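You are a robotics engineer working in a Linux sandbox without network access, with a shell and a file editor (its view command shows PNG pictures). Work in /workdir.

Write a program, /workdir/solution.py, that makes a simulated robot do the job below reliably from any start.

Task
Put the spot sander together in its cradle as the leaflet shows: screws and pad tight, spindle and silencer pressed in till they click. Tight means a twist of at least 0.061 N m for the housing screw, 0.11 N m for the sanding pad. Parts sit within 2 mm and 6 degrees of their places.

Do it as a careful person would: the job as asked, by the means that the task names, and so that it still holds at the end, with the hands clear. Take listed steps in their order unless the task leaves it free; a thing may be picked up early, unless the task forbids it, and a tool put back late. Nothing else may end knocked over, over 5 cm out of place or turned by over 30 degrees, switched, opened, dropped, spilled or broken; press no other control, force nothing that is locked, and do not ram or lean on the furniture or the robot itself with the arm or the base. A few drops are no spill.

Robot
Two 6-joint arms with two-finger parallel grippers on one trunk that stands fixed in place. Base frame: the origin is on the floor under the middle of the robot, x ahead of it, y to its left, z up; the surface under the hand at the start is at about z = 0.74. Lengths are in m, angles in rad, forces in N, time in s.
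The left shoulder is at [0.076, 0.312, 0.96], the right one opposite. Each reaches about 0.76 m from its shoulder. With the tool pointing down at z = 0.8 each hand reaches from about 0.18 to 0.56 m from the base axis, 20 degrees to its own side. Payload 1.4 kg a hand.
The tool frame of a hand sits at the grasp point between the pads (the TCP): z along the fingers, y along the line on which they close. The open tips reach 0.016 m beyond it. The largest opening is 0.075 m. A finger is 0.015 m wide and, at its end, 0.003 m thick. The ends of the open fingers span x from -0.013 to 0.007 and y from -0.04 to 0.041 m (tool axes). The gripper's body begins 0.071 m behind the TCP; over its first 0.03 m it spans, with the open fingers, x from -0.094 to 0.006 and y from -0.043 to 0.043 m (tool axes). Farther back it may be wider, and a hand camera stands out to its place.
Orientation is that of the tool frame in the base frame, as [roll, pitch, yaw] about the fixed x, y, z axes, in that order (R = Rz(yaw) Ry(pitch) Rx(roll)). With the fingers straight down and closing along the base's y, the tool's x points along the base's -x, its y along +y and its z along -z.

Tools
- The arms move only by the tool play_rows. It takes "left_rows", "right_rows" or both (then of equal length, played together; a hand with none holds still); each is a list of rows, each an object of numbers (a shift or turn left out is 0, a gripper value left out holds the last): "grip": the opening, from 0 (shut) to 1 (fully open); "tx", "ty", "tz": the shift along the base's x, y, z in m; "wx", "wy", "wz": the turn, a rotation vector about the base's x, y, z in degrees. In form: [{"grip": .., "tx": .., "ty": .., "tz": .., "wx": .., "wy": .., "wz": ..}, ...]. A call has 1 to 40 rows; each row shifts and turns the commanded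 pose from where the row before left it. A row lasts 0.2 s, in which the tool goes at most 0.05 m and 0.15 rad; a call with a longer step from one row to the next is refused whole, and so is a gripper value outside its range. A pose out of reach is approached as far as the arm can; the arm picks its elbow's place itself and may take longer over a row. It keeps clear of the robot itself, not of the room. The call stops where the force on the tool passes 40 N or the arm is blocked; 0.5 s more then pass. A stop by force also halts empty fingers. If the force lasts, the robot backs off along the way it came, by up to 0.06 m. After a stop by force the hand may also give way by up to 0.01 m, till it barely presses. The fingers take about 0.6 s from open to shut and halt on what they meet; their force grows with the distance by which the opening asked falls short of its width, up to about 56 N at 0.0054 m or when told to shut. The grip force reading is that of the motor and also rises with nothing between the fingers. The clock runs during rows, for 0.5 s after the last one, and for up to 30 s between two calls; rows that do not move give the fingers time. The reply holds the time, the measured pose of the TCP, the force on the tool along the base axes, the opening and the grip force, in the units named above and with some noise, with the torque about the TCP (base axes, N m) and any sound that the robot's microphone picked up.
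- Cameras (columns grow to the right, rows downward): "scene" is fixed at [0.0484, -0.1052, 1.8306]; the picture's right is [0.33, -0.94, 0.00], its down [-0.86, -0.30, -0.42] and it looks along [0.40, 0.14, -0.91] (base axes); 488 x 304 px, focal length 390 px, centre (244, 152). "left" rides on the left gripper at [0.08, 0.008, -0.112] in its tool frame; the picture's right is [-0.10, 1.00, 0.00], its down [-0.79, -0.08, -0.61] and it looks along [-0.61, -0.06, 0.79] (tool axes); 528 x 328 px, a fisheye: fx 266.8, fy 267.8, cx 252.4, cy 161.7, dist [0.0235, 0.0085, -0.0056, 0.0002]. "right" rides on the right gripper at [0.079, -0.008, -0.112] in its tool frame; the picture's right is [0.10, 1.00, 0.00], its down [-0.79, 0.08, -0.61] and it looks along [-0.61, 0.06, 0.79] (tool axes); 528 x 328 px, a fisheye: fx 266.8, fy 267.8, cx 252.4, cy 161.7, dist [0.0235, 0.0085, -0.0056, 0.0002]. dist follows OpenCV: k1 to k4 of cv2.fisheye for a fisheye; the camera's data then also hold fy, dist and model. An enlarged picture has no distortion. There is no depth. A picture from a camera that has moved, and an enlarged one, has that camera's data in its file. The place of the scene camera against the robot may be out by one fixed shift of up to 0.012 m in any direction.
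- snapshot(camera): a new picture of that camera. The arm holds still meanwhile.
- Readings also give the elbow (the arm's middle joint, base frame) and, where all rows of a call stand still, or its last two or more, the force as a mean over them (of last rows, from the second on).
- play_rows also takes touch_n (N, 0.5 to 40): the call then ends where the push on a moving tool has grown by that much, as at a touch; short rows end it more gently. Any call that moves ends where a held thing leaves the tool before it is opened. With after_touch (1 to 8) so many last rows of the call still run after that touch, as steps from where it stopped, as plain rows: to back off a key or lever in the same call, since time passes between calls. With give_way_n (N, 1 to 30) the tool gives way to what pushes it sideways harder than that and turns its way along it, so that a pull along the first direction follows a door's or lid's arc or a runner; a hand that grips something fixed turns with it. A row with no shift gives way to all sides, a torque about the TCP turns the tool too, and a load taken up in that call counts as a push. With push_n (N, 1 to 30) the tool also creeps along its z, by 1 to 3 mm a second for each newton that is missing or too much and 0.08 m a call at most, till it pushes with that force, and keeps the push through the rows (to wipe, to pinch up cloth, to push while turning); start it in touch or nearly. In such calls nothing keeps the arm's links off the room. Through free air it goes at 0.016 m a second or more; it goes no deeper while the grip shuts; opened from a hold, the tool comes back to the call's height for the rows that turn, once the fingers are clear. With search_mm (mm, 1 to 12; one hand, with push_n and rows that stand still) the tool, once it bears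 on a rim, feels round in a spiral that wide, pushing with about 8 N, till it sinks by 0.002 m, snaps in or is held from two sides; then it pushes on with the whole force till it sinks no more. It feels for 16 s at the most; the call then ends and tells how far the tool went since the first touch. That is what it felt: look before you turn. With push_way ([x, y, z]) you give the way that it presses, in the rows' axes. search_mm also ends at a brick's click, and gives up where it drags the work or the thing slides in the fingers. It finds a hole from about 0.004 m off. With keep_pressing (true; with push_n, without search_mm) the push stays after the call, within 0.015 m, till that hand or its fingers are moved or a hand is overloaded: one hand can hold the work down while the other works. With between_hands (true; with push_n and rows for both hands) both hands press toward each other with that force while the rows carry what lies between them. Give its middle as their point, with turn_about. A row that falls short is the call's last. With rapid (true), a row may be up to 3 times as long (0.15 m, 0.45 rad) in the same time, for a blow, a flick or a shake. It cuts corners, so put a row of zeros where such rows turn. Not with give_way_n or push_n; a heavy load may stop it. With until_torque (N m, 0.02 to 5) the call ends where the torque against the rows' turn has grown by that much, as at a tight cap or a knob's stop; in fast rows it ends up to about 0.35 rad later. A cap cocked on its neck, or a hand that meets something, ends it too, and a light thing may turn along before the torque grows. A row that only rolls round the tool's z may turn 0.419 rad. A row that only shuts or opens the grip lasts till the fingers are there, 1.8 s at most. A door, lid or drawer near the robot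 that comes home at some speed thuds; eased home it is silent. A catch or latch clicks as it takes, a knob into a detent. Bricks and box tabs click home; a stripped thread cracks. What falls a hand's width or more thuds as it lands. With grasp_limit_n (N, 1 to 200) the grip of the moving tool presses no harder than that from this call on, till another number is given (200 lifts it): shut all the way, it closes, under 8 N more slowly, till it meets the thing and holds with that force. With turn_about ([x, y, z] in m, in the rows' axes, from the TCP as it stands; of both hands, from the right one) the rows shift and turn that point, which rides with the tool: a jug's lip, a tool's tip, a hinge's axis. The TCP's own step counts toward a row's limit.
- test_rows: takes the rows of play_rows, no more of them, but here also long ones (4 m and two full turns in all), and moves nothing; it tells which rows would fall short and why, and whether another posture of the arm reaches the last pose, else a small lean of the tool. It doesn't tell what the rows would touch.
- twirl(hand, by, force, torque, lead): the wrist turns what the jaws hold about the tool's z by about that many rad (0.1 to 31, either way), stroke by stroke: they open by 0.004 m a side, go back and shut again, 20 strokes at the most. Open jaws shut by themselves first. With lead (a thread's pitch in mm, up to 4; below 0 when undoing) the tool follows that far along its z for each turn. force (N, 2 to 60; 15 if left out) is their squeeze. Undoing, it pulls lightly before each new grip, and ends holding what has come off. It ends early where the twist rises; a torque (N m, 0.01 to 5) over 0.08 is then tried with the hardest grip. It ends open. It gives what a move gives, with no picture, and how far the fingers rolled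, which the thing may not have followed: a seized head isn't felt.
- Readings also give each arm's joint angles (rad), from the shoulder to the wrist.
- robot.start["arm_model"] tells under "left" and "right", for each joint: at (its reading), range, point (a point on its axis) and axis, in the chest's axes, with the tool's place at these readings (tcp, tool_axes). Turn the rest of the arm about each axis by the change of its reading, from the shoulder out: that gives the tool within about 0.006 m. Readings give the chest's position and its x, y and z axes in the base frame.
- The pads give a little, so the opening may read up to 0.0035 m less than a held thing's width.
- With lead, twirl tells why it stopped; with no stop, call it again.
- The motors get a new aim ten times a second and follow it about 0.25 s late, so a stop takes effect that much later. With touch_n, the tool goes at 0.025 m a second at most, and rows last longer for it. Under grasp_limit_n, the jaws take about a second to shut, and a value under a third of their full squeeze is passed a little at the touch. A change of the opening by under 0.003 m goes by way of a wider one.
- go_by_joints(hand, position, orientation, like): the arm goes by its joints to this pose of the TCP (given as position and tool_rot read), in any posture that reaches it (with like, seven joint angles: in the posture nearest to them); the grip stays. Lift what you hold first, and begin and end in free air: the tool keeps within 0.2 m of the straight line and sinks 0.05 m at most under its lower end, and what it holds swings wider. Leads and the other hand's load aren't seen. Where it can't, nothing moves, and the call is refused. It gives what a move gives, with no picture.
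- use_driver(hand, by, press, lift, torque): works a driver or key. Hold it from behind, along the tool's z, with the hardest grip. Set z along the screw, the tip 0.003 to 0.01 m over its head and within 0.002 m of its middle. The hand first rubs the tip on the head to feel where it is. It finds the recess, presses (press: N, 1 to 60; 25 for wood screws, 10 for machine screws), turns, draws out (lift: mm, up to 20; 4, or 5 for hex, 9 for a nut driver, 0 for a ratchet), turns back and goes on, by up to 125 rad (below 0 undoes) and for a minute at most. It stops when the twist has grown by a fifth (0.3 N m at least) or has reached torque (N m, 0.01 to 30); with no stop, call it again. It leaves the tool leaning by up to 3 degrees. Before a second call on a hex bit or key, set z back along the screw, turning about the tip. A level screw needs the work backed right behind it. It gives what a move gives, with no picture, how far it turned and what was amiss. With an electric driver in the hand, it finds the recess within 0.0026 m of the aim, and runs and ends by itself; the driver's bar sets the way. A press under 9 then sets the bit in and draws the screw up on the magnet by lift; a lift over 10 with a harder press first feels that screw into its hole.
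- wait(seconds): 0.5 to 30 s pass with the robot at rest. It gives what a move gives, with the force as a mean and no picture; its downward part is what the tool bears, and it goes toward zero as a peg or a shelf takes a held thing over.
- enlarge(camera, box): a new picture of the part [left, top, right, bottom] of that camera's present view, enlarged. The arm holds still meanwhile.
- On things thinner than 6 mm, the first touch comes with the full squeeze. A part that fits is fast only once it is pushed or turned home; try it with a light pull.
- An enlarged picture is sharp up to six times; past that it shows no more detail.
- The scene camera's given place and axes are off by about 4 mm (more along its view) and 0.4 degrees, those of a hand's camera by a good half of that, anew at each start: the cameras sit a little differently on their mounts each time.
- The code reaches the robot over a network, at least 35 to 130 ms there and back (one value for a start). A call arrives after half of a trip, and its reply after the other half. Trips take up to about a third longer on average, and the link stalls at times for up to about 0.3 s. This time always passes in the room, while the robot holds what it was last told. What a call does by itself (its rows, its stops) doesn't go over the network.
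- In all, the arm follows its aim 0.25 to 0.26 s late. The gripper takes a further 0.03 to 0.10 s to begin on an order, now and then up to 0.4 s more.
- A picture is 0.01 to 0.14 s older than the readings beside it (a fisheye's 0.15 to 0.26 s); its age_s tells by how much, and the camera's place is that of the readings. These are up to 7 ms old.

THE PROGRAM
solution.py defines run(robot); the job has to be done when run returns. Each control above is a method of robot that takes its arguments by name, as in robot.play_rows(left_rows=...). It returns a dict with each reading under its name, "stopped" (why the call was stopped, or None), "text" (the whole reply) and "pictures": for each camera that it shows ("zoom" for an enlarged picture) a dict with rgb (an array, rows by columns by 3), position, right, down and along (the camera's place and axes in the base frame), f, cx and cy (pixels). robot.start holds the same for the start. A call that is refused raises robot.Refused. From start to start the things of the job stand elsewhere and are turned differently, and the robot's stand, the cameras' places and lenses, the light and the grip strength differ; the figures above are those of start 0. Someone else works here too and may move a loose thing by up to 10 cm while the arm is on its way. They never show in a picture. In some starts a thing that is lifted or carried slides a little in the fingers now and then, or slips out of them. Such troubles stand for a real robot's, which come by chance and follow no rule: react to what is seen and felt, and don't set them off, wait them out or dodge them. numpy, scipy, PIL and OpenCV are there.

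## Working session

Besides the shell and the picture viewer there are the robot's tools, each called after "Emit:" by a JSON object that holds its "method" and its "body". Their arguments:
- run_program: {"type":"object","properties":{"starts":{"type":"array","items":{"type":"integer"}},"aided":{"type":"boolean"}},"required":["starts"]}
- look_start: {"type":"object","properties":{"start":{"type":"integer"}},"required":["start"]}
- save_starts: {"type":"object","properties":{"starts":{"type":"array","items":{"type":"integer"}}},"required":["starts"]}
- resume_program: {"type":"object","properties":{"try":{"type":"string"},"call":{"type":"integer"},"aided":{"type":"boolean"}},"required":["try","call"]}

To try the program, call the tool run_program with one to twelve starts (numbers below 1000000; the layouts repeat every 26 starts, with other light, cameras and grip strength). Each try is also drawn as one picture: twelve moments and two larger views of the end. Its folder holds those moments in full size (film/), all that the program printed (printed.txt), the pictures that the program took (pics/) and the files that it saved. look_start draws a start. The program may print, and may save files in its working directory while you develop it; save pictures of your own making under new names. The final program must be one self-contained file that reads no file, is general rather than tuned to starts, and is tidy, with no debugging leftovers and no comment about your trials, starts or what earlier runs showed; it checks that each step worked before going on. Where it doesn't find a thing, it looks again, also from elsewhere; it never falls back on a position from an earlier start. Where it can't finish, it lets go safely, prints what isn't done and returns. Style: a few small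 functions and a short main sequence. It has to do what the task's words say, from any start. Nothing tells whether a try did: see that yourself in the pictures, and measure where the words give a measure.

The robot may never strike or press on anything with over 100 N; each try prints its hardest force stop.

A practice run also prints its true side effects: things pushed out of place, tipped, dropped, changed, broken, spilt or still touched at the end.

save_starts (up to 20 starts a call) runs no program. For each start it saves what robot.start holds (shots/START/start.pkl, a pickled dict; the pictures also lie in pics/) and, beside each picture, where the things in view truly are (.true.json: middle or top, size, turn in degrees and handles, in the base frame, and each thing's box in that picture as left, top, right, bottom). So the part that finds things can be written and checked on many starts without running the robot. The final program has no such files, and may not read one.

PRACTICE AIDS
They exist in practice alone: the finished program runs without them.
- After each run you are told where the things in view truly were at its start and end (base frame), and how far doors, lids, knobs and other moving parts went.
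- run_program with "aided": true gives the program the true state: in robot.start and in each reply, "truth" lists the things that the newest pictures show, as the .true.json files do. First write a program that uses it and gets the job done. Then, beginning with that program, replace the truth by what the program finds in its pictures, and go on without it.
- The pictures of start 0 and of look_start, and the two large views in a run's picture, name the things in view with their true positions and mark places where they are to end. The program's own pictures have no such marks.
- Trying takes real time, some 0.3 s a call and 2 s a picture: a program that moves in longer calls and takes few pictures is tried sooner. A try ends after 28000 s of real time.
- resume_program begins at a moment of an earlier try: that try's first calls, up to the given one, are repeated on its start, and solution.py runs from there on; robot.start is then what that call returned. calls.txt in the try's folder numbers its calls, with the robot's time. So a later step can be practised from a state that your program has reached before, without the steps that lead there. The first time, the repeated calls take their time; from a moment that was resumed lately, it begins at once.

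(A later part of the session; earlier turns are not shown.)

Emit:
{"method": "run_program", "body": {"starts": [0,1,2,3,4,5,6,7,8,10,11,19], "aided": true}}

```text
start 0: the program ran to its end; ended at 740 s after 526 calls; force stops 0; side effects: none; picture: runs/023_start0/film.png
truly, at the start (base frame, m): ball bearing middle [0.324, 0.17, 0.744], turned 142.0 degrees; ball bearing middle [0.562, -0.151, 0.744], turned -36.0 degrees; bronze end plate middle [0.512, 0.108, 0.744], turned -149.0 degrees; slotted rotor middle [0.586, 0.084, 0.751], turned -70.0 degrees; motor cylinder middle [0.67, 0.258, 0.75], turned -108.0 degrees; grey end plate middle [0.382, -0.239, 0.744], turned 5.0 degrees; motor housing middle [0.578, -0.467, 0.768], turned 14.0 degrees; housing screw middle [0.485, -0.19, 0.777], turned -90.0 degrees; housing screw middle [0.485, -0.222, 0.777], turned -90.0 degrees; housing screw middle [0.485, -0.254, 0.777], turned -90.0 degrees; sander spindle middle [0.351, -0.112, 0.754], turned 113.0 degrees; exhaust silencer middle [0.485, -0.292, 0.79], turned -90.0 degrees; sanding pad middle [0.59, -0.235, 0.789], turned -90.0 degrees; tee handle hex key middle [0.589, -0.333, 0.806], turned -90.0 degrees
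truly, at the end (base frame, m): ball bearing middle [0.51, 0.01, 0.779], turned 161.0 degrees; ball bearing middle [0.562, -0.151, 0.744], turned -36.0 degrees; bronze end plate middle [0.511, 0.009, 0.782], turned -90.0 degrees; slotted rotor middle [0.511, 0.009, 0.795], turned -49.0 degrees; motor cylinder middle [0.511, 0.01, 0.796], turned -89.0 degrees; grey end plate middle [0.51, 0.01, 0.812], turned -90.0 degrees; motor housing middle [0.578, -0.467, 0.768], turned 14.0 degrees; housing screw middle [0.485, -0.19, 0.777], turned -90.0 degrees; housing screw middle [0.485, -0.222, 0.777], turned -90.0 degrees; housing screw middle [0.485, -0.254, 0.777], turned -90.0 degrees; sander spindle middle [0.351, -0.112, 0.754], turned 113.0 degrees; exhaust silencer middle [0.485, -0.292, 0.79], turned -90.0 degrees; sanding pad middle [0.59, -0.235, 0.789], turned -90.0 degrees; tee handle hex key middle [0.589, -0.333, 0.806], turned -90.0 degrees; sander head middle [0.51, -0.029, 0.782], turned -90.0 degrees
failed: 8 no hand can take the vane to its seat
failed: 10 the grey plate does not sit in its seat

start 1: the program ran to its end; ended at 705 s after 509 calls; force stops 0; side effects: none; picture: runs/023_start1/film.png
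truly, at the start (base frame, m): ball bearing middle [0.318, -0.036, 0.744], turned 178.0 degrees; ball bearing middle [0.61, -0.177, 0.744], turned 131.0 degrees; bronze end plate middle [0.44, 0.127, 0.744], turned -71.0 degrees; slotted rotor middle [0.542, 0.079, 0.751], turned 165.0 degrees; motor cylinder middle [0.382, 0.037, 0.75], turned 103.0 degrees; grey end plate middle [0.334, -0.308, 0.744], turned -66.0 degrees; motor housing middle [0.386, -0.437, 0.768], turned -148.0 degrees; housing screw middle [0.485, -0.24, 0.777], turned -90.0 degrees; housing screw middle [0.485, -0.272, 0.777], turned -90.0 degrees; housing screw middle [0.485, -0.304, 0.777], turned -90.0 degrees; sander spindle middle [0.404, -0.309, 0.754], turned 175.0 degrees; exhaust silencer middle [0.485, -0.342, 0.79], turned -90.0 degrees; sanding pad middle [0.59, -0.285, 0.789], turned -90.0 degrees; tee handle hex key middle [0.589, -0.383, 0.806], turned -90.0 degrees
truly, at the end (base frame, m): ball bearing middle [0.51, -0.041, 0.779], turned 138.0 degrees; ball bearing middle [0.61, -0.177, 0.744], turned 131.0 degrees; bronze end plate middle [0.51, -0.041, 0.782], turned -90.0 degrees; slotted rotor middle [0.51, -0.042, 0.795], turned 126.0 degrees; motor cylinder middle [0.509, -0.041, 0.796], turned -91.0 degrees; grey end plate middle [0.421, -0.259, 0.763], turned -58.0 degrees; motor housing middle [0.386, -0.437, 0.768], turned -148.0 degrees; housing screw middle [0.485, -0.24, 0.777], turned -90.0 degrees; housing screw middle [0.485, -0.272, 0.777], turned -90.0 degrees; housing screw middle [0.485, -0.304, 0.777], turned -90.0 degrees; sander spindle middle [0.405, -0.309, 0.754], turned 176.0 degrees; exhaust silencer middle [0.485, -0.342, 0.79], turned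 -90.0 degrees; sanding pad middle [0.59, -0.285, 0.789], turned -90.0 degrees; tee handle hex key middle [0.589, -0.383, 0.806], turned -90.0 degrees; sander head middle [0.51, -0.08, 0.782], turned -90.0 degrees
failed: 10 not to be seen: grey plate

start 2: the program ran to its end; ended at 2467 s after 1466 calls; force stops 0; side effects: none; picture: runs/023_start2/film.png
truly, at the start (base frame, m): ball bearing middle [0.384, 0.149, 0.744], turned 22.0 degrees; ball bearing middle [0.322, 0.05, 0.744], turned 34.0 degrees; bronze end plate middle [0.403, 0.0, 0.744], turned -16.0 degrees; slotted rotor middle [0.466, 0.149, 0.751], turned 128.0 degrees; motor cylinder middle [0.456, 0.368, 0.75], turned -48.0 degrees; rotor vane middle [0.57, 0.318, 0.757], turned 0.0 degrees; rotor vane middle [0.57, 0.284, 0.757], turned 0.0 degrees; grey end plate middle [0.552, -0.167, 0.744], turned -174.0 degrees; motor housing middle [0.426, -0.434, 0.768], turned 37.0 degrees; housing screw middle [0.485, -0.19, 0.777], turned -90.0 degrees; housing screw middle [0.485, -0.222, 0.777], turned -90.0 degrees; housing screw middle [0.485, -0.254, 0.777], turned -90.0 degrees; sander spindle middle [0.574, -0.38, 0.754], turned 58.0 degrees; exhaust silencer middle [0.485, -0.292, 0.79], turned -90.0 degrees; sanding pad middle [0.59, -0.235, 0.789], turned -90.0 degrees; sander head middle [0.51, -0.029, 0.782], turned -90.0 degrees
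truly, at the end (base frame, m): ball bearing middle [0.512, 0.011, 0.813], turned 13.0 degrees; ball bearing middle [0.511, 0.011, 0.779], turned -13.0 degrees; bronze end plate middle [0.511, 0.011, 0.782], turned -90.0 degrees; slotted rotor middle [0.511, 0.01, 0.795], turned -162.0 degrees; motor cylinder middle [0.511, 0.011, 0.796], turned -90.0 degrees; grey end plate middle [0.511, 0.011, 0.81], turned -90.0 degrees; motor housing middle [0.512, 0.011, 0.806], turned -92.0 degrees; housing screw middle [0.316, -0.157, 0.743], turned -67.0 degrees; housing screw middle [0.302, -0.122, 0.743], turned -53.0 degrees; housing screw middle [0.365, 0.078, 0.743], turned -44.0 degrees; sander spindle middle [0.572, -0.382, 0.754], turned 61.0 degrees; exhaust silencer middle [0.485, -0.292, 0.79], turned -90.0 degrees; sanding pad middle [0.59, -0.235, 0.789], turned -90.0 degrees; tee handle hex key middle [0.589, -0.333, 0.806], turned -90.0 degrees; sander head middle [0.51, -0.028, 0.782], turned -91.0 degrees
failed: 13 the cradle is out of sight
failed: 14 the right arm was stopped on its way
failed: 15 the right arm was stopped on its way
failed: 16 the screw is not where it was
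failed: 17 the right arm was stopped on its way
failed: 18 the screw is not where it was
failed: 19 the hand does not get to the spindle

start 3: the program ran to its end; ended at 1881 s after 1164 calls; force stops 0; side effects: motor housing is still touched; picture: runs/023_start3/film.png
truly, at the start (base frame, m): ball bearing middle [0.4, 0.205, 0.744], turned -166.0 degrees; ball bearing middle [0.564, -0.148, 0.744], turned 95.0 degrees; bronze end plate middle [0.616, 0.037, 0.744], turned -45.0 degrees; slotted rotor middle [0.666, 0.262, 0.751], turned 34.0 degrees; motor cylinder middle [0.397, 0.04, 0.75], turned 126.0 degrees; grey end plate middle [0.346, -0.063, 0.744], turned 153.0 degrees; motor housing middle [0.404, -0.375, 0.768], turned -102.0 degrees; housing screw middle [0.485, -0.19, 0.777], turned -90.0 degrees; housing screw middle [0.485, -0.222, 0.777], turned -90.0 degrees; housing screw middle [0.485, -0.254, 0.777], turned -90.0 degrees; sander spindle middle [0.375, -0.206, 0.754], turned -162.0 degrees; exhaust silencer middle [0.485, -0.292, 0.79], turned -90.0 degrees; sanding pad middle [0.59, -0.235, 0.789], turned -90.0 degrees; tee handle hex key middle [0.589, -0.333, 0.806], turned -90.0 degrees
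truly, at the end (base frame, m): ball bearing middle [0.511, 0.009, 0.813], turned 163.0 degrees; ball bearing middle [0.511, 0.01, 0.779], turned 74.0 degrees; bronze end plate middle [0.511, 0.01, 0.782], turned -90.0 degrees; motor cylinder middle [0.511, 0.01, 0.796], turned -90.0 degrees; grey end plate middle [0.511, 0.01, 0.81], turned -90.0 degrees; motor housing middle [0.511, 0.01, 0.806], turned -91.0 degrees; housing screw middle [0.511, 0.042, 0.799], turned -141.0 degrees; housing screw middle [0.482, -0.007, 0.799], turned -112.0 degrees; housing screw middle [0.539, -0.007, 0.799], turned 170.0 degrees; sander spindle middle [0.375, -0.206, 0.754], turned -162.0 degrees; exhaust silencer middle [0.485, -0.292, 0.79], turned -90.0 degrees; sanding pad middle [0.59, -0.235, 0.789], turned -90.0 degrees; sander head middle [0.51, -0.029, 0.782], turned -90.0 degrees; leaflet middle [0.791, -0.036, 0.873], turned -85.0 degrees; tee handle hex key middle [0.589, -0.333, 0.806], turned -90.0 degrees

start 4: the program ran to its end; ended at 2455 s after 1510 calls; force stops 2, the hardest at 55 N; side effects: motor pad is still touched; picture: runs/023_start4/film.png
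truly, at the start (base frame, m): ball bearing middle [0.536, 0.105, 0.744], turned 90.0 degrees; ball bearing middle [0.615, -0.147, 0.744], turned 71.0 degrees; bronze end plate middle [0.343, 0.104, 0.744], turned 23.0 degrees; slotted rotor middle [0.46, 0.093, 0.751], turned 133.0 degrees; motor cylinder middle [0.477, 0.306, 0.75], turned -176.0 degrees; rotor vane middle [0.57, 0.268, 0.757], turned 0.0 degrees; rotor vane middle [0.57, 0.234, 0.757], turned 0.0 degrees; grey end plate middle [0.419, -0.081, 0.744], turned 70.0 degrees; motor housing middle [0.374, -0.444, 0.768], turned 82.0 degrees; housing screw middle [0.485, -0.24, 0.777], turned -90.0 degrees; housing screw middle [0.485, -0.272, 0.777], turned -90.0 degrees; housing screw middle [0.485, -0.304, 0.777], turned -90.0 degrees; sander spindle middle [0.375, -0.253, 0.754], turned 107.0 degrees; exhaust silencer middle [0.485, -0.342, 0.79], turned -90.0 degrees; sanding pad middle [0.59, -0.285, 0.789], turned -90.0 degrees; sander head middle [0.51, -0.079, 0.782], turned -90.0 degrees
truly, at the end (base frame, m): ball bearing middle [0.511, -0.039, 0.813], turned 44.0 degrees; ball bearing middle [0.511, -0.039, 0.779], turned 46.0 degrees; bronze end plate middle [0.511, -0.039, 0.782], turned -91.0 degrees; slotted rotor middle [0.511, -0.039, 0.795], turned 123.0 degrees; rotor vane middle [0.57, 0.268, 0.757], turned 0.0 degrees; rotor vane middle [0.57, 0.234, 0.757], turned 0.0 degrees; rotor vane middle [0.57, 0.2, 0.757], turned 0.0 degrees; rotor vane middle [0.57, 0.166, 0.757], turned 0.0 degrees; rotor vane middle [0.57, 0.132, 0.757], turned 0.0 degrees; grey end plate middle [0.511, -0.039, 0.81], turned -91.0 degrees; motor housing middle [0.511, -0.039, 0.806], turned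 -92.0 degrees; housing screw middle [0.338, 0.0, 0.743], turned -45.0 degrees; housing screw middle [0.485, -0.272, 0.777], turned -90.0 degrees; housing screw middle [0.485, -0.304, 0.777], turned -90.0 degrees; sander spindle middle [0.511, -0.039, 0.812], turned -104.0 degrees; exhaust silencer middle [0.51, -0.105, 0.783], turned -67.0 degrees
failed: 13 the right arm was stopped on its way
failed: 16 the screw is not where it was

start 5: the program ran to its end; ended at 1792 s after 1000 calls; force stops 0; side effects: motor housing is still touched; motor screw is still touched; picture: runs/023_start5/film.png
truly, at the start (base frame, m): ball bearing middle [0.464, 0.328, 0.744], turned 63.0 degrees; ball bearing middle [0.361, -0.436, 0.744], turned -169.0 degrees; bronze end plate middle [0.653, 0.313, 0.744], turned 147.0 degrees; slotted rotor middle [0.573, 0.154, 0.751], turned -93.0 degrees; motor cylinder middle [0.393, 0.212, 0.75], turned -26.0 degrees; rotor vane middle [0.57, 0.368, 0.757], turned 0.0 degrees; rotor vane middle [0.57, 0.334, 0.757], turned 0.0 degrees; grey end plate middle [0.335, 0.033, 0.744], turned 105.0 degrees; motor housing middle [0.608, -0.391, 0.768], turned -102.0 degrees; housing screw middle [0.485, -0.14, 0.777], turned -90.0 degrees; housing screw middle [0.485, -0.172, 0.777], turned -90.0 degrees; housing screw middle [0.485, -0.204, 0.777], turned -90.0 degrees; sander spindle middle [0.378, -0.278, 0.754], turned 148.0 degrees; exhaust silencer middle [0.485, -0.242, 0.79], turned -90.0 degrees; sanding pad middle [0.59, -0.185, 0.789], turned -90.0 degrees; tee handle hex key middle [0.589, -0.283, 0.806], turned -90.0 degrees
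truly, at the end (base frame, m): ball bearing middle [0.51, 0.058, 0.813], turned -37.0 degrees; bronze end plate middle [0.51, 0.058, 0.782], turned -90.0 degrees; motor cylinder middle [0.51, 0.058, 0.796], turned -90.0 degrees; rotor vane middle [0.57, 0.299, 0.757], turned 0.0 degrees; grey end plate middle [0.51, 0.058, 0.81], turned -90.0 degrees; motor housing middle [0.51, 0.058, 0.806], turned -90.0 degrees; housing screw middle [0.51, 0.091, 0.799], turned 115.0 degrees; housing screw middle [0.482, 0.042, 0.799], turned -100.0 degrees; housing screw middle [0.538, 0.042, 0.802], turned -158.0 degrees; sander spindle middle [0.378, -0.278, 0.754], turned 148.0 degrees; exhaust silencer middle [0.485, -0.242, 0.79], turned -90.0 degrees; sanding pad middle [0.59, -0.185, 0.789], turned -90.0 degrees; sander head middle [0.51, 0.019, 0.782], turned -91.0 degrees; leaflet middle [0.773, 0.039, 0.873], turned -91.0 degrees; tee handle hex key middle [0.589, -0.283, 0.806], turned -90.0 degrees
failed: 7 the vane is not where it was

start 6: the program ran to its end; ended at 1595 s after 959 calls; force stops 2, the hardest at 41 N; side effects: motor housing is still touched; motor screw is still touched; picture: runs/023_start6/film.png
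truly, at the start (base frame, m): ball bearing middle [0.307, -0.05, 0.744], turned 9.0 degrees; ball bearing middle [0.369, 0.117, 0.744], turned 178.0 degrees; bronze end plate middle [0.62, 0.051, 0.744], turned 0.0 degrees; slotted rotor middle [0.599, -0.164, 0.751], turned 111.0 degrees; motor cylinder middle [0.445, 0.167, 0.75], turned 27.0 degrees; grey end plate middle [0.399, -0.277, 0.744], turned 62.0 degrees; motor housing middle [0.381, -0.534, 0.768], turned -76.0 degrees; housing screw middle [0.485, -0.29, 0.777], turned -90.0 degrees; housing screw middle [0.485, -0.322, 0.777], turned -90.0 degrees; housing screw middle [0.485, -0.354, 0.777], turned -90.0 degrees; sander spindle middle [0.322, -0.427, 0.754], turned -42.0 degrees; exhaust silencer middle [0.485, -0.392, 0.79], turned -90.0 degrees; sanding pad middle [0.59, -0.335, 0.789], turned -90.0 degrees; tee handle hex key middle [0.589, -0.433, 0.806], turned -90.0 degrees
truly, at the end (base frame, m): ball bearing middle [0.511, -0.09, 0.779], turned -31.0 degrees; ball bearing middle [0.511, -0.09, 0.813], turned 146.0 degrees; bronze end plate middle [0.511, -0.09, 0.782], turned -91.0 degrees; slotted rotor middle [0.51, -0.09, 0.795], turned -17.0 degrees; motor cylinder middle [0.511, -0.09, 0.796], turned -91.0 degrees; grey end plate middle [0.511, -0.09, 0.81], turned -91.0 degrees; motor housing middle [0.511, -0.09, 0.806], turned -91.0 degrees; housing screw middle [0.511, -0.057, 0.804], turned -130.0 degrees; housing screw middle [0.482, -0.106, 0.799], turned -109.0 degrees; housing screw middle [0.539, -0.107, 0.799], turned 125.0 degrees; sander spindle middle [0.322, -0.427, 0.754], turned -42.0 degrees; exhaust silencer middle [0.485, -0.392, 0.79], turned -90.0 degrees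; sanding pad middle [0.59, -0.335, 0.789], turned -90.0 degrees; sander head middle [0.51, -0.129, 0.782], turned -91.0 degrees; leaflet middle [0.775, -0.141, 0.873], turned -93.0 degrees; tee handle hex key middle [0.589, -0.433, 0.806], turned -90.0 degrees
failed: 16 the left arm was stopped on its way

start 7: the program ran to its end; ended at 1139 s after 703 calls; force stops 0; side effects: none; picture: runs/023_start7/film.png
truly, at the start (base frame, m): ball bearing middle [0.485, 0.455, 0.744], turned -178.0 degrees; ball bearing middle [0.629, 0.029, 0.744], turned 109.0 degrees; bronze end plate middle [0.35, 0.357, 0.744], turned 141.0 degrees; slotted rotor middle [0.306, 0.251, 0.751], turned -91.0 degrees; motor cylinder middle [0.413, -0.003, 0.75], turned -115.0 degrees; rotor vane middle [0.57, 0.418, 0.757], turned 0.0 degrees; grey end plate middle [0.295, 0.043, 0.744], turned -138.0 degrees; motor housing middle [0.369, -0.179, 0.768], turned 78.0 degrees; housing screw middle [0.485, -0.09, 0.777], turned -90.0 degrees; housing screw middle [0.485, -0.122, 0.777], turned -90.0 degrees; housing screw middle [0.485, -0.154, 0.777], turned -90.0 degrees; sander spindle middle [0.606, -0.068, 0.754], turned -149.0 degrees; exhaust silencer middle [0.485, -0.192, 0.79], turned -90.0 degrees; sanding pad middle [0.59, -0.135, 0.789], turned -90.0 degrees; tee handle hex key middle [0.589, -0.233, 0.806], turned -90.0 degrees
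truly, at the end (base frame, m): ball bearing middle [0.509, 0.111, 0.779], turned 166.0 degrees; ball bearing middle [0.509, 0.111, 0.813], turned 143.0 degrees; bronze end plate middle [0.509, 0.111, 0.782], turned -89.0 degrees; slotted rotor middle [0.509, 0.111, 0.795], turned -16.0 degrees; motor cylinder middle [0.509, 0.111, 0.796], turned -89.0 degrees; rotor vane middle [0.57, 0.418, 0.757], turned 0.0 degrees; rotor vane middle [0.57, 0.384, 0.757], turned 0.0 degrees; rotor vane middle [0.57, 0.35, 0.757], turned 0.0 degrees; rotor vane middle [0.57, 0.316, 0.757], turned 0.0 degrees; rotor vane middle [0.57, 0.282, 0.757], turned 0.0 degrees; grey end plate middle [0.509, 0.111, 0.81], turned -89.0 degrees; motor housing middle [0.509, 0.111, 0.806], turned -89.0 degrees; housing screw middle [0.509, 0.143, 0.8], turned 16.0 degrees; housing screw middle [0.485, -0.122, 0.777], turned -90.0 degrees; housing screw middle [0.485, -0.154, 0.777], turned -90.0 degrees; sander spindle middle [0.356, -0.239, 0.754], turned -125.0 degrees
failed: 19 the hand does not get to the spindle

start 8: the program ran to its end; ended at 1015 s after 557 calls; force stops 2, the hardest at 49 N; side effects: none; picture: runs/023_start8/film.png
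truly, at the start (base frame, m): ball bearing middle [0.434, -0.051, 0.744], turned -56.0 degrees; ball bearing middle [0.342, -0.291, 0.744], turned 107.0 degrees; bronze end plate middle [0.408, 0.309, 0.744], turned 25.0 degrees; slotted rotor middle [0.609, 0.131, 0.751], turned -14.0 degrees; motor cylinder middle [0.508, 0.127, 0.75], turned -174.0 degrees; grey end plate middle [0.373, -0.154, 0.744], turned -114.0 degrees; motor housing middle [0.349, -0.379, 0.768], turned 16.0 degrees; housing screw middle [0.485, -0.24, 0.777], turned -90.0 degrees; housing screw middle [0.485, -0.272, 0.777], turned -90.0 degrees; housing screw middle [0.485, -0.304, 0.777], turned -90.0 degrees; sander spindle middle [0.411, -0.252, 0.754], turned 22.0 degrees; exhaust silencer middle [0.485, -0.342, 0.79], turned -90.0 degrees; sanding pad middle [0.59, -0.285, 0.789], turned -90.0 degrees; sander head middle [0.51, -0.079, 0.782], turned -90.0 degrees; tee handle hex key middle [0.589, -0.383, 0.806], turned -90.0 degrees
truly, at the end (base frame, m): ball bearing middle [0.51, -0.041, 0.813], turned -14.0 degrees; ball bearing middle [0.51, -0.041, 0.779], turned 117.0 degrees; bronze end plate middle [0.51, -0.041, 0.782], turned -89.0 degrees; motor cylinder middle [0.51, -0.041, 0.796], turned -89.0 degrees; rotor vane middle [0.57, 0.268, 0.757], turned 0.0 degrees; rotor vane middle [0.57, 0.234, 0.757], turned 0.0 degrees; rotor vane middle [0.57, 0.2, 0.757], turned 0.0 degrees; rotor vane middle [0.57, 0.166, 0.757], turned 0.0 degrees; rotor vane middle [0.57, 0.132, 0.757], turned 0.0 degrees; grey end plate middle [0.51, -0.041, 0.81], turned -89.0 degrees; motor housing middle [0.51, -0.041, 0.806], turned -90.0 degrees; housing screw middle [0.509, -0.008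, 0.799], turned -157.0 degrees; housing screw middle [0.485, -0.272, 0.777], turned -90.0 degrees; housing screw middle [0.485, -0.304, 0.777], turned -90.0 degrees; sander spindle middle [0.311, -0.327, 0.754], turned -24.0 degrees; exhaust silencer middle [0.485, -0.342, 0.79], turned -90.0 degrees
failed: 16 the left arm was stopped on its way
failed: 19 the spindle is not where it was

start 10: the program ran to its end; ended at 1049 s after 601 calls; force stops 2, the hardest at 43 N; side effects: none; picture: runs/023_start10/film.png
truly, at the start (base frame, m): ball bearing middle [0.442, 0.221, 0.744], turned -161.0 degrees; ball bearing middle [0.451, 0.112, 0.744], turned -165.0 degrees; bronze end plate middle [0.451, 0.295, 0.744], turned 17.0 degrees; slotted rotor middle [0.483, 0.37, 0.751], turned -119.0 degrees; motor cylinder middle [0.363, 0.126, 0.75], turned -137.0 degrees; rotor vane middle [0.57, 0.318, 0.757], turned 0.0 degrees; rotor vane middle [0.57, 0.284, 0.757], turned 0.0 degrees; rotor vane middle [0.57, 0.25, 0.757], turned 0.0 degrees; grey end plate middle [0.356, -0.314, 0.744], turned -139.0 degrees; motor housing middle [0.542, -0.43, 0.768], turned -9.0 degrees; housing screw middle [0.485, -0.19, 0.777], turned -90.0 degrees; housing screw middle [0.485, -0.222, 0.777], turned -90.0 degrees; housing screw middle [0.485, -0.254, 0.777], turned -90.0 degrees; sander spindle middle [0.382, -0.16, 0.754], turned 99.0 degrees; exhaust silencer middle [0.485, -0.292, 0.79], turned -90.0 degrees; sanding pad middle [0.59, -0.235, 0.789], turned -90.0 degrees
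truly, at the end (base frame, m): ball bearing middle [0.511, 0.01, 0.779], turned -154.0 degrees; ball bearing middle [0.512, 0.011, 0.813], turned -166.0 degrees; bronze end plate middle [0.511, 0.011, 0.782], turned -91.0 degrees; slotted rotor middle [0.511, 0.01, 0.795], turned -164.0 degrees; motor cylinder middle [0.511, 0.011, 0.796], turned -91.0 degrees; grey end plate middle [0.511, 0.011, 0.81], turned -91.0 degrees; motor housing middle [0.511, 0.011, 0.806], turned -91.0 degrees; housing screw middle [0.511, 0.043, 0.799], turned 35.0 degrees; housing screw middle [0.485, -0.222, 0.777], turned -90.0 degrees; housing screw middle [0.485, -0.254, 0.777], turned -90.0 degrees; sander spindle middle [0.309, -0.303, 0.754], turned 149.0 degrees; exhaust silencer middle [0.485, -0.292, 0.79], turned -90.0 degrees; sanding pad middle [0.59, -0.235, 0.789], turned -90.0 degrees; tee handle hex key middle [0.589, -0.333, 0.806], turned -90.0 degrees; sander head middle [0.51, -0.028, 0.782], turned -91.0 degrees
failed: 16 the left arm was stopped on its way
failed: 19 the hand does not get to the spindle

start 11: the program ran to its end; ended at 380 s after 272 calls; force stops 0; side effects: none; picture: runs/023_start11/film.png
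truly, at the start (base frame, m): ball bearing middle [0.482, 0.117, 0.744], turned 22.0 degrees; ball bearing middle [0.324, 0.126, 0.744], turned -35.0 degrees; bronze end plate middle [0.364, -0.006, 0.744], turned 112.0 degrees; slotted rotor middle [0.467, 0.341, 0.751], turned 130.0 degrees; motor cylinder middle [0.748, 0.265, 0.75], turned -165.0 degrees; grey end plate middle [0.6, -0.055, 0.744], turned -75.0 degrees; motor housing middle [0.379, -0.413, 0.768], turned -71.0 degrees; housing screw middle [0.485, -0.19, 0.777], turned -90.0 degrees; housing screw middle [0.485, -0.222, 0.777], turned -90.0 degrees; housing screw middle [0.485, -0.254, 0.777], turned -90.0 degrees; sander spindle middle [0.347, -0.303, 0.754], turned -171.0 degrees; exhaust silencer middle [0.485, -0.292, 0.79], turned -90.0 degrees; sanding pad middle [0.59, -0.235, 0.789], turned -90.0 degrees; tee handle hex key middle [0.589, -0.333, 0.806], turned -90.0 degrees
truly, at the end (base frame, m): ball bearing middle [0.482, 0.117, 0.744], turned 22.0 degrees; ball bearing middle [0.51, 0.01, 0.779], turned -100.0 degrees; bronze end plate middle [0.364, -0.006, 0.744], turned 112.0 degrees; slotted rotor middle [0.467, 0.341, 0.751], turned 130.0 degrees; motor cylinder middle [0.748, 0.265, 0.75], turned -165.0 degrees; rotor vane middle [0.57, 0.318, 0.757], turned 0.0 degrees; rotor vane middle [0.57, 0.284, 0.757], turned 0.0 degrees; rotor vane middle [0.57, 0.25, 0.757], turned 0.0 degrees; rotor vane middle [0.57, 0.216, 0.757], turned 0.0 degrees; rotor vane middle [0.57, 0.182, 0.757], turned 0.0 degrees; grey end plate middle [0.6, -0.055, 0.744], turned -75.0 degrees; motor housing middle [0.379, -0.413, 0.768], turned -71.0 degrees; housing screw middle [0.485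, -0.19, 0.777], turned -90.0 degrees; housing screw middle [0.485, -0.222, 0.777], turned -90.0 degrees; housing screw middle [0.485, -0.254, 0.777], turned -90.0 degrees; sander spindle middle [0.347, -0.303, 0.754], turned -171.0 degrees
failed: 2 not to be seen: bronze plate

start 19: the program ran to its end; ended at 1703 s after 959 calls; force stops 0; side effects: none; picture: runs/023_start19/film.png
truly, at the start (base frame, m): ball bearing middle [0.573, 0.178, 0.744], turned -4.0 degrees; ball bearing middle [0.281, -0.225, 0.744], turned 81.0 degrees; bronze end plate middle [0.4, 0.157, 0.744], turned -83.0 degrees; slotted rotor middle [0.278, -0.032, 0.751], turned 176.0 degrees; motor cylinder middle [0.47, 0.256, 0.75], turned -88.0 degrees; rotor vane middle [0.52, 0.168, 0.757], turned 0.0 degrees; rotor vane middle [0.52, 0.134, 0.757], turned 0.0 degrees; grey end plate middle [0.553, -0.237, 0.744], turned -87.0 degrees; motor housing middle [0.316, -0.517, 0.768], turned -25.0 degrees; housing screw middle [0.435, -0.34, 0.777], turned -90.0 degrees; housing screw middle [0.435, -0.372, 0.777], turned -90.0 degrees; housing screw middle [0.435, -0.404, 0.777], turned -90.0 degrees; sander spindle middle [0.312, -0.315, 0.754], turned -160.0 degrees; exhaust silencer middle [0.435, -0.442, 0.79], turned -90.0 degrees; sanding pad middle [0.54, -0.385, 0.789], turned -90.0 degrees; sander head middle [0.46, -0.179, 0.782], turned -90.0 degrees
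truly, at the end (base frame, m): ball bearing middle [0.461, -0.141, 0.779], turned 51.0 degrees; bronze end plate middle [0.461, -0.14, 0.782], turned -90.0 degrees; slotted rotor middle [0.461, -0.141, 0.795], turned 125.0 degrees; motor cylinder middle [0.461, -0.14, 0.796], turned -90.0 degrees; grey end plate middle [0.461, -0.14, 0.81], turned -90.0 degrees; motor housing middle [0.461, -0.141, 0.806], turned -90.0 degrees; housing screw middle [0.461, -0.107, 0.799], turned -48.0 degrees; housing screw middle [0.432, -0.157, 0.799], turned -82.0 degrees; housing screw middle [0.489, -0.157, 0.799], turned -119.0 degrees; sander spindle middle [0.461, -0.14, 0.812], turned -145.0 degrees; exhaust silencer middle [0.461, -0.206, 0.783], turned -62.0 degrees; sanding pad middle [0.461, -0.14, 0.855], turned -58.0 degrees; tee handle hex key middle [0.539, -0.483, 0.806], turned -90.0 degrees; sander head middle [0.461, -0.179, 0.782], turned -90.0 degrees
```

```bash
cd /workdir; for s in 0 1 2 3 4 5 6 7 8 10 11 19; do echo "== $s: $(grep -E 'TROUBLE|FAILED|END|Error|regrip' runs/023_start$s/log.txt | sed 's/TROUBLE the //; s/ does not / !/; s/  */ /g' | cut -c1-60 | tr '\n' ';' | cut -c1-1100)"; done; grep saved runs/023_start19/log.txt | awk '{printf "%s:%s/%s ", $4,$7,$9}'
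```

```text
== 0: 202 regrip 1.9 [-2.5 -1.0 -2.2 -0.2 0.8 -0.1];253 TROUBLE no hand can take the vane to its seat;258 TROUBLE no hand can take the vane to its seat;262 TROUBLE no hand can take the vane to its seat;262 FAILED 8 no hand can take the vane to its seat ;358 vane !go in;413 regrip 2.4 [-4.4 -1.6 -2.8 0.1 -0.6 0.9];419 regrip 0.0 [-2.4 0.5 -0.9 -0.1 -0.1 -0.1];423 regrip 0.0 [0.3 1.4 -3.9 -0.5 0.2 -1.9];424 fingers missed the vane;501 regrip 54.2 [-1.9 0.8 -3.3 0.3 0.5 0.1];523 FAILED 10 the grey plate !sit in its seat ;526 END real 1839 cpu 89 sim 740.0;
== 1: 139 cylinder slipped out of the fingers;315 grey plate slipped out of the fingers;380 TROUBLE not to be seen: grey plate;443 TROUBLE not to be seen: grey plate;506 TROUBLE not to be seen: grey plate;506 FAILED 10 not to be seen: grey plate ;509 END real 1624 cpu 199 sim 704.7;
== 2: 149 regrip 2.3 [-1.3 -0.5 -2.6 -0.2 0.3 0.2];408 second bearing !go in;477 housing is not where it was;568 cradle is out of sight;576 right arm was stopped on its way;578 right arm was stopped on its way;601 cradle is out of sight;601 FAILED 13 the cradle is out of sight ;611 right arm was stopped on its way;613 right arm was stopped on its way;615 right arm was stopped on its way;617 right arm was stopped on its way;617 FAILED 14 the right arm was stopped on its way ;698 cradle is out of sight;707 right arm was stopped on its way;730 cradle is out of sight;738 right arm was stopped on its way;738 FAILED 15 the right arm was stopped on its way ;749 screw is not where it was;762 screw is not where it was;787 screw is not where it was;812 screw is not where it was;812 screw is not where it was;825 screw is not where it was;838 screw is not where it was;851 screw is not where it was;881 screw is not where it was;881 screw is not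 where it was;894 screw is not where it was;907 screw is not where it was;920 screw is not where it was;933 screw is not where it was;933 screw is not where it w
== 3: 410 fingers missed the second bearing;1164 ine 2058, in job | File "solution.py", line 1933, in ti;1164 END real 5401 cpu 105 sim 1881.0;
== 4: 309 second bearing !go in;400 second bearing !go in;510 cradle is out of sight;515 right arm was stopped on its way;534 cradle is out of sight;538 right arm was stopped on its way;538 FAILED 13 the right arm was stopped on its way ;549 screw is not where it was;581 screw is not where it was;620 fingers missed the screw;632 screw is not where it was;632 screw is not where it was;658 screw is not where it was;669 screw is not where it was;696 screw is not where it was;708 screw is not where it was;708 screw is not where it was;736 screw is not where it was;768 fingers missed the screw;800 screw is not where it was;840 screw is not where it was;840 screw is not where it was;872 screw is not where it was;906 screw is not where it was;932 screw is not where it was;958 screw is not where it was;958 screw is not where it was;958 FAILED 16 the screw is not where it was ;981 right arm was stopped on its way;989 spindle is not where it was;1003 hand !get to the spindle;1409 pad !come tight;1510 line 2078, in run | File "solution.py", line 2058, in j;1510 END real 5414 cpu 188 sim 2455.2;
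== 5: 65 bronze plate is not where it was;214 vane is not where it was;271 vane is not where it was;284 vane is not where it was;297 vane is not where it was;297 FAILED 7 the vane is not where it was ;537 screw !stand in its thread;751 screw !come tight;842 screw !stand in its thread;1000 line 2078, in run | File "solution.py", line 2058, in j;1000 END real 5404 cpu 124 sim 1791.5;
== 6: 570 left arm refused a move: row 1 steps farther than a row ;573 left arm was stopped on its way;576 left arm was stopped on its way;583 left arm was stopped on its way;583 FAILED 16 the left arm was stopped on its way ;587 left arm was stopped on its way;958 line 2078, in run | File "solution.py", line 2058, in jo;958 END real 5403 cpu 94 sim 1594.6;
== 7: 268 regrip 7.1 [-2.0 2.5 -2.8 0.0 -0.3 0.1];274 screw !show in the fingers;399 screw !go in;604 left arm was stopped on its way;646 hand !get to the spindle;673 hand !get to the spindle;700 hand !get to the spindle;700 FAILED 19 the hand !get to the spindle ;703 END real 3102 cpu 121 sim 1139.2;
== 8: 486 screw !come tight;489 left arm was stopped on its way;496 left arm was stopped on its way;499 left arm was stopped on its way;499 FAILED 16 the left arm was stopped on its way ;522 right arm was stopped on its way;530 spindle is not where it was;546 right arm was stopped on its way;554 spindle is not where it was;554 FAILED 19 the spindle is not where it was ;557 END real 2916 cpu 95 sim 1015.3;
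== 10: 65 bronze plate is not where it was;219 regrip 7.0 [-0.5 1.2 -2.9 -1.0 -0.4 -0.0];223 regrip 7.0 [-0.7 1.0 -2.6 1.1 -0.2 0.1];478 screw !come tight;481 left arm was stopped on its way;536 left arm was stopped on its way;539 left arm was stopped on its way;539 FAILED 16 the left arm was stopped on its way ;563 right arm was stopped on its way;565 right arm was stopped on its way;582 right arm was stopped on its way;597 hand !get to the spindle;597 FAILED 19 the hand !get to the spindle ;601 END real 3004 cpu 105 sim 1049.2;
== 11: 73 TROUBLE no hand can take the bronze plate to its seat;143 TROUBLE not to be seen: bronze plate;206 TROUBLE not to be seen: bronze plate;269 TROUBLE not to be seen: bronze plate;269 FAILED 2 not to be seen: bronze plate ;272 END real 983 cpu 168 sim 379.9;
== 19: 226 regrip 2.2 [-3.1 -0.4 -1.3 -0.1 0.5 -0.1];467 regrip 7.0 [-0.0 2.5 -1.4 -1.9 1.3 0.0];812 hand !get to the spindle;959 END real 4766 cpu 134 sim 1703.0;
0:229/75.8 1:304/110.0 2:372/142.9 3:431/169.7 4:548/227.2 5:623/255.6 6:743/296.0 7:839/330.5 8:962/374.8 9:1087/420.2 10:1155/452.7 11:1547/576.6 12:1615/610.6 13:1717/647.6 14:1820/692.7 15:1905/730.5 16:2787/986.5 17:3398/1201.8 18:4150/1416.4 19:4347/1530.6 20:4458/1569.1 21:4513/1592.3 22:4759/1695.7 
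```

```bash
cd /workdir; f=runs/023_start19/log.txt; sed -n '/===== 16/,/===== 17/p' $f | grep -v '  ! ' | cut -c1-150 | sed 's/  */ /g'; sed -n '/===== 21/,$p' $f | grep -v '  ! \|see CRADLE' | cut -c1-170 | sed 's/  */ /g'
```

```text
493 ===== 16 tightening a screw
493 ##### screw down screw right 160 lean 0.0
497 stroke 20 None [-0.6 0.3 -2.0 -0.1 0.4 0.1] w 7.0 turned 156 off [ 2.1 -0.34 -2.18] 
502 stroke 20 None [0.1 -0.5 -1.9 -0.0 -0.1 -0.1] w 7.3 turned 156 off [ 0.72 0.55 -2.4 ] 
507 stroke 20 None [-0.4 0.7 -0.8 0.1 0.2 0.2] w 7.0 turned 156 off [ 1.39 -0.09 -0.56] 
510 result 0.85 58 [-0.0 0.1 3.0 -0.2 -0.5 0.0]
510 TRUE housing screw [ 0. 32. 63.] -117.0 0
510 TRUE housing screw [-28. -17. 64.] -47.0 0
510 TRUE housing screw [ 29. -17. 64.] -85.0 0
513 stroke 20 None [-0.9 -0.4 -1.8 -0.2 0.1 0.3] w 7.3 turned 156 off [ 1.78 -0.63 -2.18] 
518 stroke 20 None [-1.0 -0.2 -1.8 -0.2 0.1 0.1] w 7.6 turned 156 off [ 2.28 -0.85 -1.7 ] 
523 stroke 20 None [0.3 -0.9 -1.5 0.1 0.0 -0.2] w 7.0 turned 156 off [ 0.71 -0.21 -2.18] 
526 result 0.83 58 [-0.0 0.1 1.6 -0.1 -0.3 0.0]
526 TRUE housing screw [ 0. 32. 62.] 135.0 0
526 TRUE housing screw [-28. -17. 64.] -47.0 0
526 TRUE housing screw [ 29. -17. 64.] -85.0 0
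529 stroke 20 None [-0.1 -0.4 -0.9 0.0 0.4 0.1] w 7.3 turned 156 off [ 1.62 0.11 -0.7 ] 
534 stroke 20 None [0.0 -0.2 -1.5 -0.3 0.1 0.1] w 7.0 turned 156 off [ 1.85 -0.26 -0.61] 
537 result 0.88 48 [0.0 0.1 0.6 -0.7 0.2 -0.0]
537 TRUE housing screw [ 1. 32. 61.] -174.0 0
537 TRUE housing screw [-28. -16. 64.] -48.0 0
537 TRUE housing screw [ 29. -17. 64.] -86.0 0
540 stroke 20 None [0.2 -0.9 -1.1 -0.1 -0.1 0.0] w 7.3 turned 156 off [ 1.31 -0.37 0.66] 
543 result 0.9 41 [-0.1 0.1 0.1 -0.3 -0.9 0.0]
543 TRUE housing screw [ 0. 32. 61.] 28.0 0
543 TRUE housing screw [-28. -17. 64.] -48.0 0
543 TRUE housing screw [ 28. -17. 64.] -86.0 0
543 tighten right 160 lean 0.0
547 stroke 56 0.12 [-0.0 -0.0 -1.1 -0.2 -0.2 0.0] w 6.7 turned 92 off [ 1.01 -0.65 0.74] 
552 stroke 56 0.12 [0.0 0.2 0.6 0.0 0.1 -0.3] w 7.0 turned 92 off [1.84 0.24 3.34] 
557 stroke 56 0.12 [-0.1 0.1 0.2 -0.0 -0.1 0.1] w 6.7 turned 92 off [1.37 0.01 1.86] 
562 stroke 56 0.12 [-0.5 -0.3 -0.6 -0.1 0.3 -0.2] w 7.0 turned 92 off [ 0.9 -0.17 1.74] 
567 stroke 56 0.12 [-0.4 -0.0 -0.0 0.1 -0.0 -0.1] w 6.7 turned 92 off [1.63 0.14 2.27] 
572 stroke 56 0.12 [-0.3 0.5 -0.9 -0.1 0.3 0.1] w 7.0 turned 92 off [1.65 0.21 1.26] 
577 stroke 56 0.12 [0.0 -0.3 0.5 0.1 -0.0 -0.2] w 6.2 turned 92 off [1.47 0.26 2.64] 
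582 stroke 56 0.12 [-0.2 -0.2 -0.0 -0.1 -0.0 -0.1] w 7.0 turned 92 off [1.15 0.09 2.27] 
587 stroke 56 0.12 [-0.3 -0.7 -1.3 -0.0 0.2 0.1] w 6.7 turned 52 off [0.17 0.06 0.92] stopped in row 15 (right hand): the torque grew by the amoun
590 result 0.89 39 [-0.1 0.2 -1.1 -1.0 -0.8 0.0]
590 TRUE housing screw [ 0. 32. 59.] -39.0 0
590 TRUE housing screw [-28. -17. 64.] -47.0 0
590 TRUE housing screw [ 28. -17. 64.] -85.0 0
593 stroke 56 0.12 [0.3 0.2 0.1 0.0 0.1 0.2] w 6.2 turned 4 off [0.65 0.92 3.96] stopped in row 4 (right hand): the torque grew by the amount
596 result 0.93 37 [-0.1 0.2 -1.7 -1.2 -0.5 0.0]
596 TRUE housing screw [ 0. 32. 59.] -46.0 0
596 TRUE housing screw [-28. -17. 64.] -47.0 0
596 TRUE housing screw [ 28. -17. 64.] -85.0 0
599 stroke 56 0.12 [0.2 -0.6 -0.7 0.1 -0.1 0.1] w 6.7 turned 4 off [0.72 0.23 3.42] stopped in row 4 (right hand): the torque grew by the amount
602 result 0.92 37 [-0.2 0.3 -2.0 -1.2 -0.9 0.0]
602 TRUE housing screw [ 0. 32. 59.] -49.0 0
602 TRUE housing screw [-28. -17. 64.] -47.0 0
602 TRUE housing screw [ 29. -17. 64.] -85.0 0
603 result 0.94 35 [-0.2 0.3 -2.1 -1.2 -0.8 0.0]
603 TRUE housing screw [ 0. 32. 59.] -49.0 0
603 TRUE housing screw [-28. -17. 64.] -47.0 0
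603 TRUE housing screw [ 29. -17. 64.] -85.0 0
603 == saved 16 screw real 2787 sim 986.5
603 ===== 17 tightening a screw
888 ===== 21 fitting the pad
888 ##### pad right ease 1.2 direct True lean 12.0
890 see PAD_RACK 0.97 213 [0.7 -0.5 2.6 -0.6 -0.9 -0.3]
890 see PAD 0.98 150 [-0.0 0.1 0.0 0.2 0.0 0.0]
890 in rack 0.98 [-0.0 0.1 0.0 0.2 0.0 0.0] [77.6 -290.7 0.0 -0.0 -0.1 -0.1]
890 located [-2.1 0.6 -0.0 0.1 -0.0 -0.1]
894 see PAD_RACK 0.85 183 [0.0 -1.5 0.3 0.1 -0.5 0.4]
894 see PAD 0.97 129 [-0.1 0.3 0.1 0.6 0.1 -0.0]
894 in rack 0.97 [-0.1 0.3 0.1 0.6 0.1 -0.0] [76.3 -292.0 0.0 -0.0 -0.1 0.1]
894 width 59.9 in hand err [-0.9 0.0 -2.4]
896 see PAD 0.96 130 [-0.0 -0.0 0.4 0.7 -0.2 -0.0]
896 held [0.96] [0.2 -0.2 -0.3 -0.7 0.0 0.1]
896 seat ease 0.98 heading 19.32 lean 11.21
898 see PAD 0.96 130 [-0.0 0.0 -0.2 0.0 0.2 -0.0]
898 held [0.96] [0.0 0.0 0.2 -0.1 0.1 0.0]
900 see PAD 0.94 130 [0.0 0.0 -0.0 0.1 0.0 0.0]
900 held [0.94] [-0.0 0.0 0.0 -0.1 -0.0 0.0]
900 miss out -0.45 across -0.22 z -0.7 [ 0.29 -0.22 -0.24] False [-2. 8. 6. -5. -5. -3.]
902 see PAD 0.96 130 [0.1 0.0 0.0 0.2 -0.4 0.0]
902 held [0.96] [-0.1 -0.0 0.0 -0.0 -0.4 0.0]
902 down 0 out -0.04 across -0.10 in by 4.6 [-0.01 0.41 -0.47]
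906 see PAD 0.97 151 [-0.1 0.1 -2.5 -0.0 -0.3 0.0]
906 result 0.97 151 [-0.1 0.1 3.5 -0.0 -0.3 0.0]
906 TRUE sanding pad [ 0. 0. 119.] -59.0 0
906 == saved 21 pad real 4513 sim 1592.3
906 ===== 22 tightening the pad
906 ##### screw down pad right 236 lean 0.0
910 stroke 8 None [-0.2 -1.0 -1.9 -0.2 0.4 0.1] w 60.8 turned 232 off [-0.05 0.68 -2. ] 
915 stroke 8 None [0.1 -1.1 -1.7 -0.1 0.3 0.2] w 60.8 turned 232 off [-0.29 0.4 -1.91] 
918 see PAD 0.92 148 [0.0 0.1 -1.9 -0.1 0.5 -0.2]
918 result 0.92 148 [-0.1 0.2 1.7 -0.1 0.5 -0.2]
918 TRUE sander spindle [ 0. 0. 72.] -146.0 0
918 TRUE sanding pad [ 0. 0. 117.] -166.0 0
921 stroke 8 None [-0.6 -0.6 -1.5 -0.4 0.2 -0.0] w 60.8 turned 232 off [-0.56 0.83 -1.63] 
926 stroke 8 None [-0.7 -0.3 -0.8 -0.2 0.2 0.1] w 60.5 turned 232 off [-0.34 -0.38 -1.33] 
929 see PAD 0.94 148 [0.0 0.0 -1.6 0.0 0.5 -0.2]
929 result 0.94 148 [-0.1 0.2 0.1 0.0 0.5 -0.4]
929 TRUE sander spindle [ 0. 0. 72.] -146.0 0
929 TRUE sanding pad [ 0. 0. 115.] 86.0 0
929 tighten right 236 lean 0.0
933 stroke 12 0.2 [-0.2 -0.3 -1.6 -0.1 0.1 -0.1] w 60.5 turned 96 off [-0.03 -0.25 -2.03] 
936 see PAD 0.94 148 [0.1 -0.2 -0.3 0.1 0.0 0.0]
936 result 0.94 148 [-0.0 0.0 -0.2 0.1 0.0 -0.4]
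936 TRUE sander spindle [ 0. 0. 72.] -146.0 0
936 TRUE sanding pad [ 0. 0. 115.] -11.0 0
940 stroke 12 0.2 [-0.2 0.3 -1.2 0.1 0.3 0.1] w 60.2 turned 48 off [ 1.5 0.33 -1.32] stopped in row 15 (right hand): the torque grew by the amoun
943 see PAD 0.95 148 [-0.2 0.0 -0.2 -0.2 -0.6 0.0]
943 result 0.95 148 [-0.2 0.0 -0.4 -0.2 -0.6 -0.4]
943 TRUE sander spindle [ 1. 0. 72.] -146.0 0
943 TRUE sanding pad [ 1. 0. 115.] -59.0 0
946 stroke 12 0.2 [-0.9 -1.3 -3.5 -0.5 0.2 0.0] w 61.0 turned 0 off [-0.05 -0.93 -4.13] stopped in row 4 (right hand): the torque grew by the amount
949 see PAD 0.95 147 [-0.1 0.0 0.0 -0.2 -0.5 -0.0]
949 result 0.95 147 [-0.3 0.0 -0.4 -0.2 -0.5 -0.4]
949 TRUE sander spindle [ 1. 0. 72.] -145.0 0
949 TRUE sanding pad [ 1. 0. 115.] -58.0 0
952 stroke 12 0.2 [-0.1 -1.3 -0.4 -0.2 -0.0 0.3] w 60.5 turned 0 off [ 0.43 -1.22 -0.77] stopped in row 4 (right hand): the torque grew by the amount
955 see PAD 0.95 147 [-0.0 0.1 -0.0 -0.3 -0.4 0.0]
955 result 0.95 147 [-0.3 0.1 -0.5 -0.3 -0.4 -0.4]
955 TRUE sander spindle [ 1. 0. 72.] -145.0 0
955 TRUE sanding pad [ 1. 0. 115.] -58.0 0
956 see PAD 0.95 147 [0.0 0.0 -0.1 -0.2 -0.4 0.0]
956 result 0.95 147 [-0.3 0.1 -0.5 -0.2 -0.4 -0.4]
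956 TRUE sanding pad [ 1. 0. 115.] -58.0 0
956 == saved 22 pad real 4759 sim 1695.7
959 END real 4766 cpu 134 sim 1703.0
```

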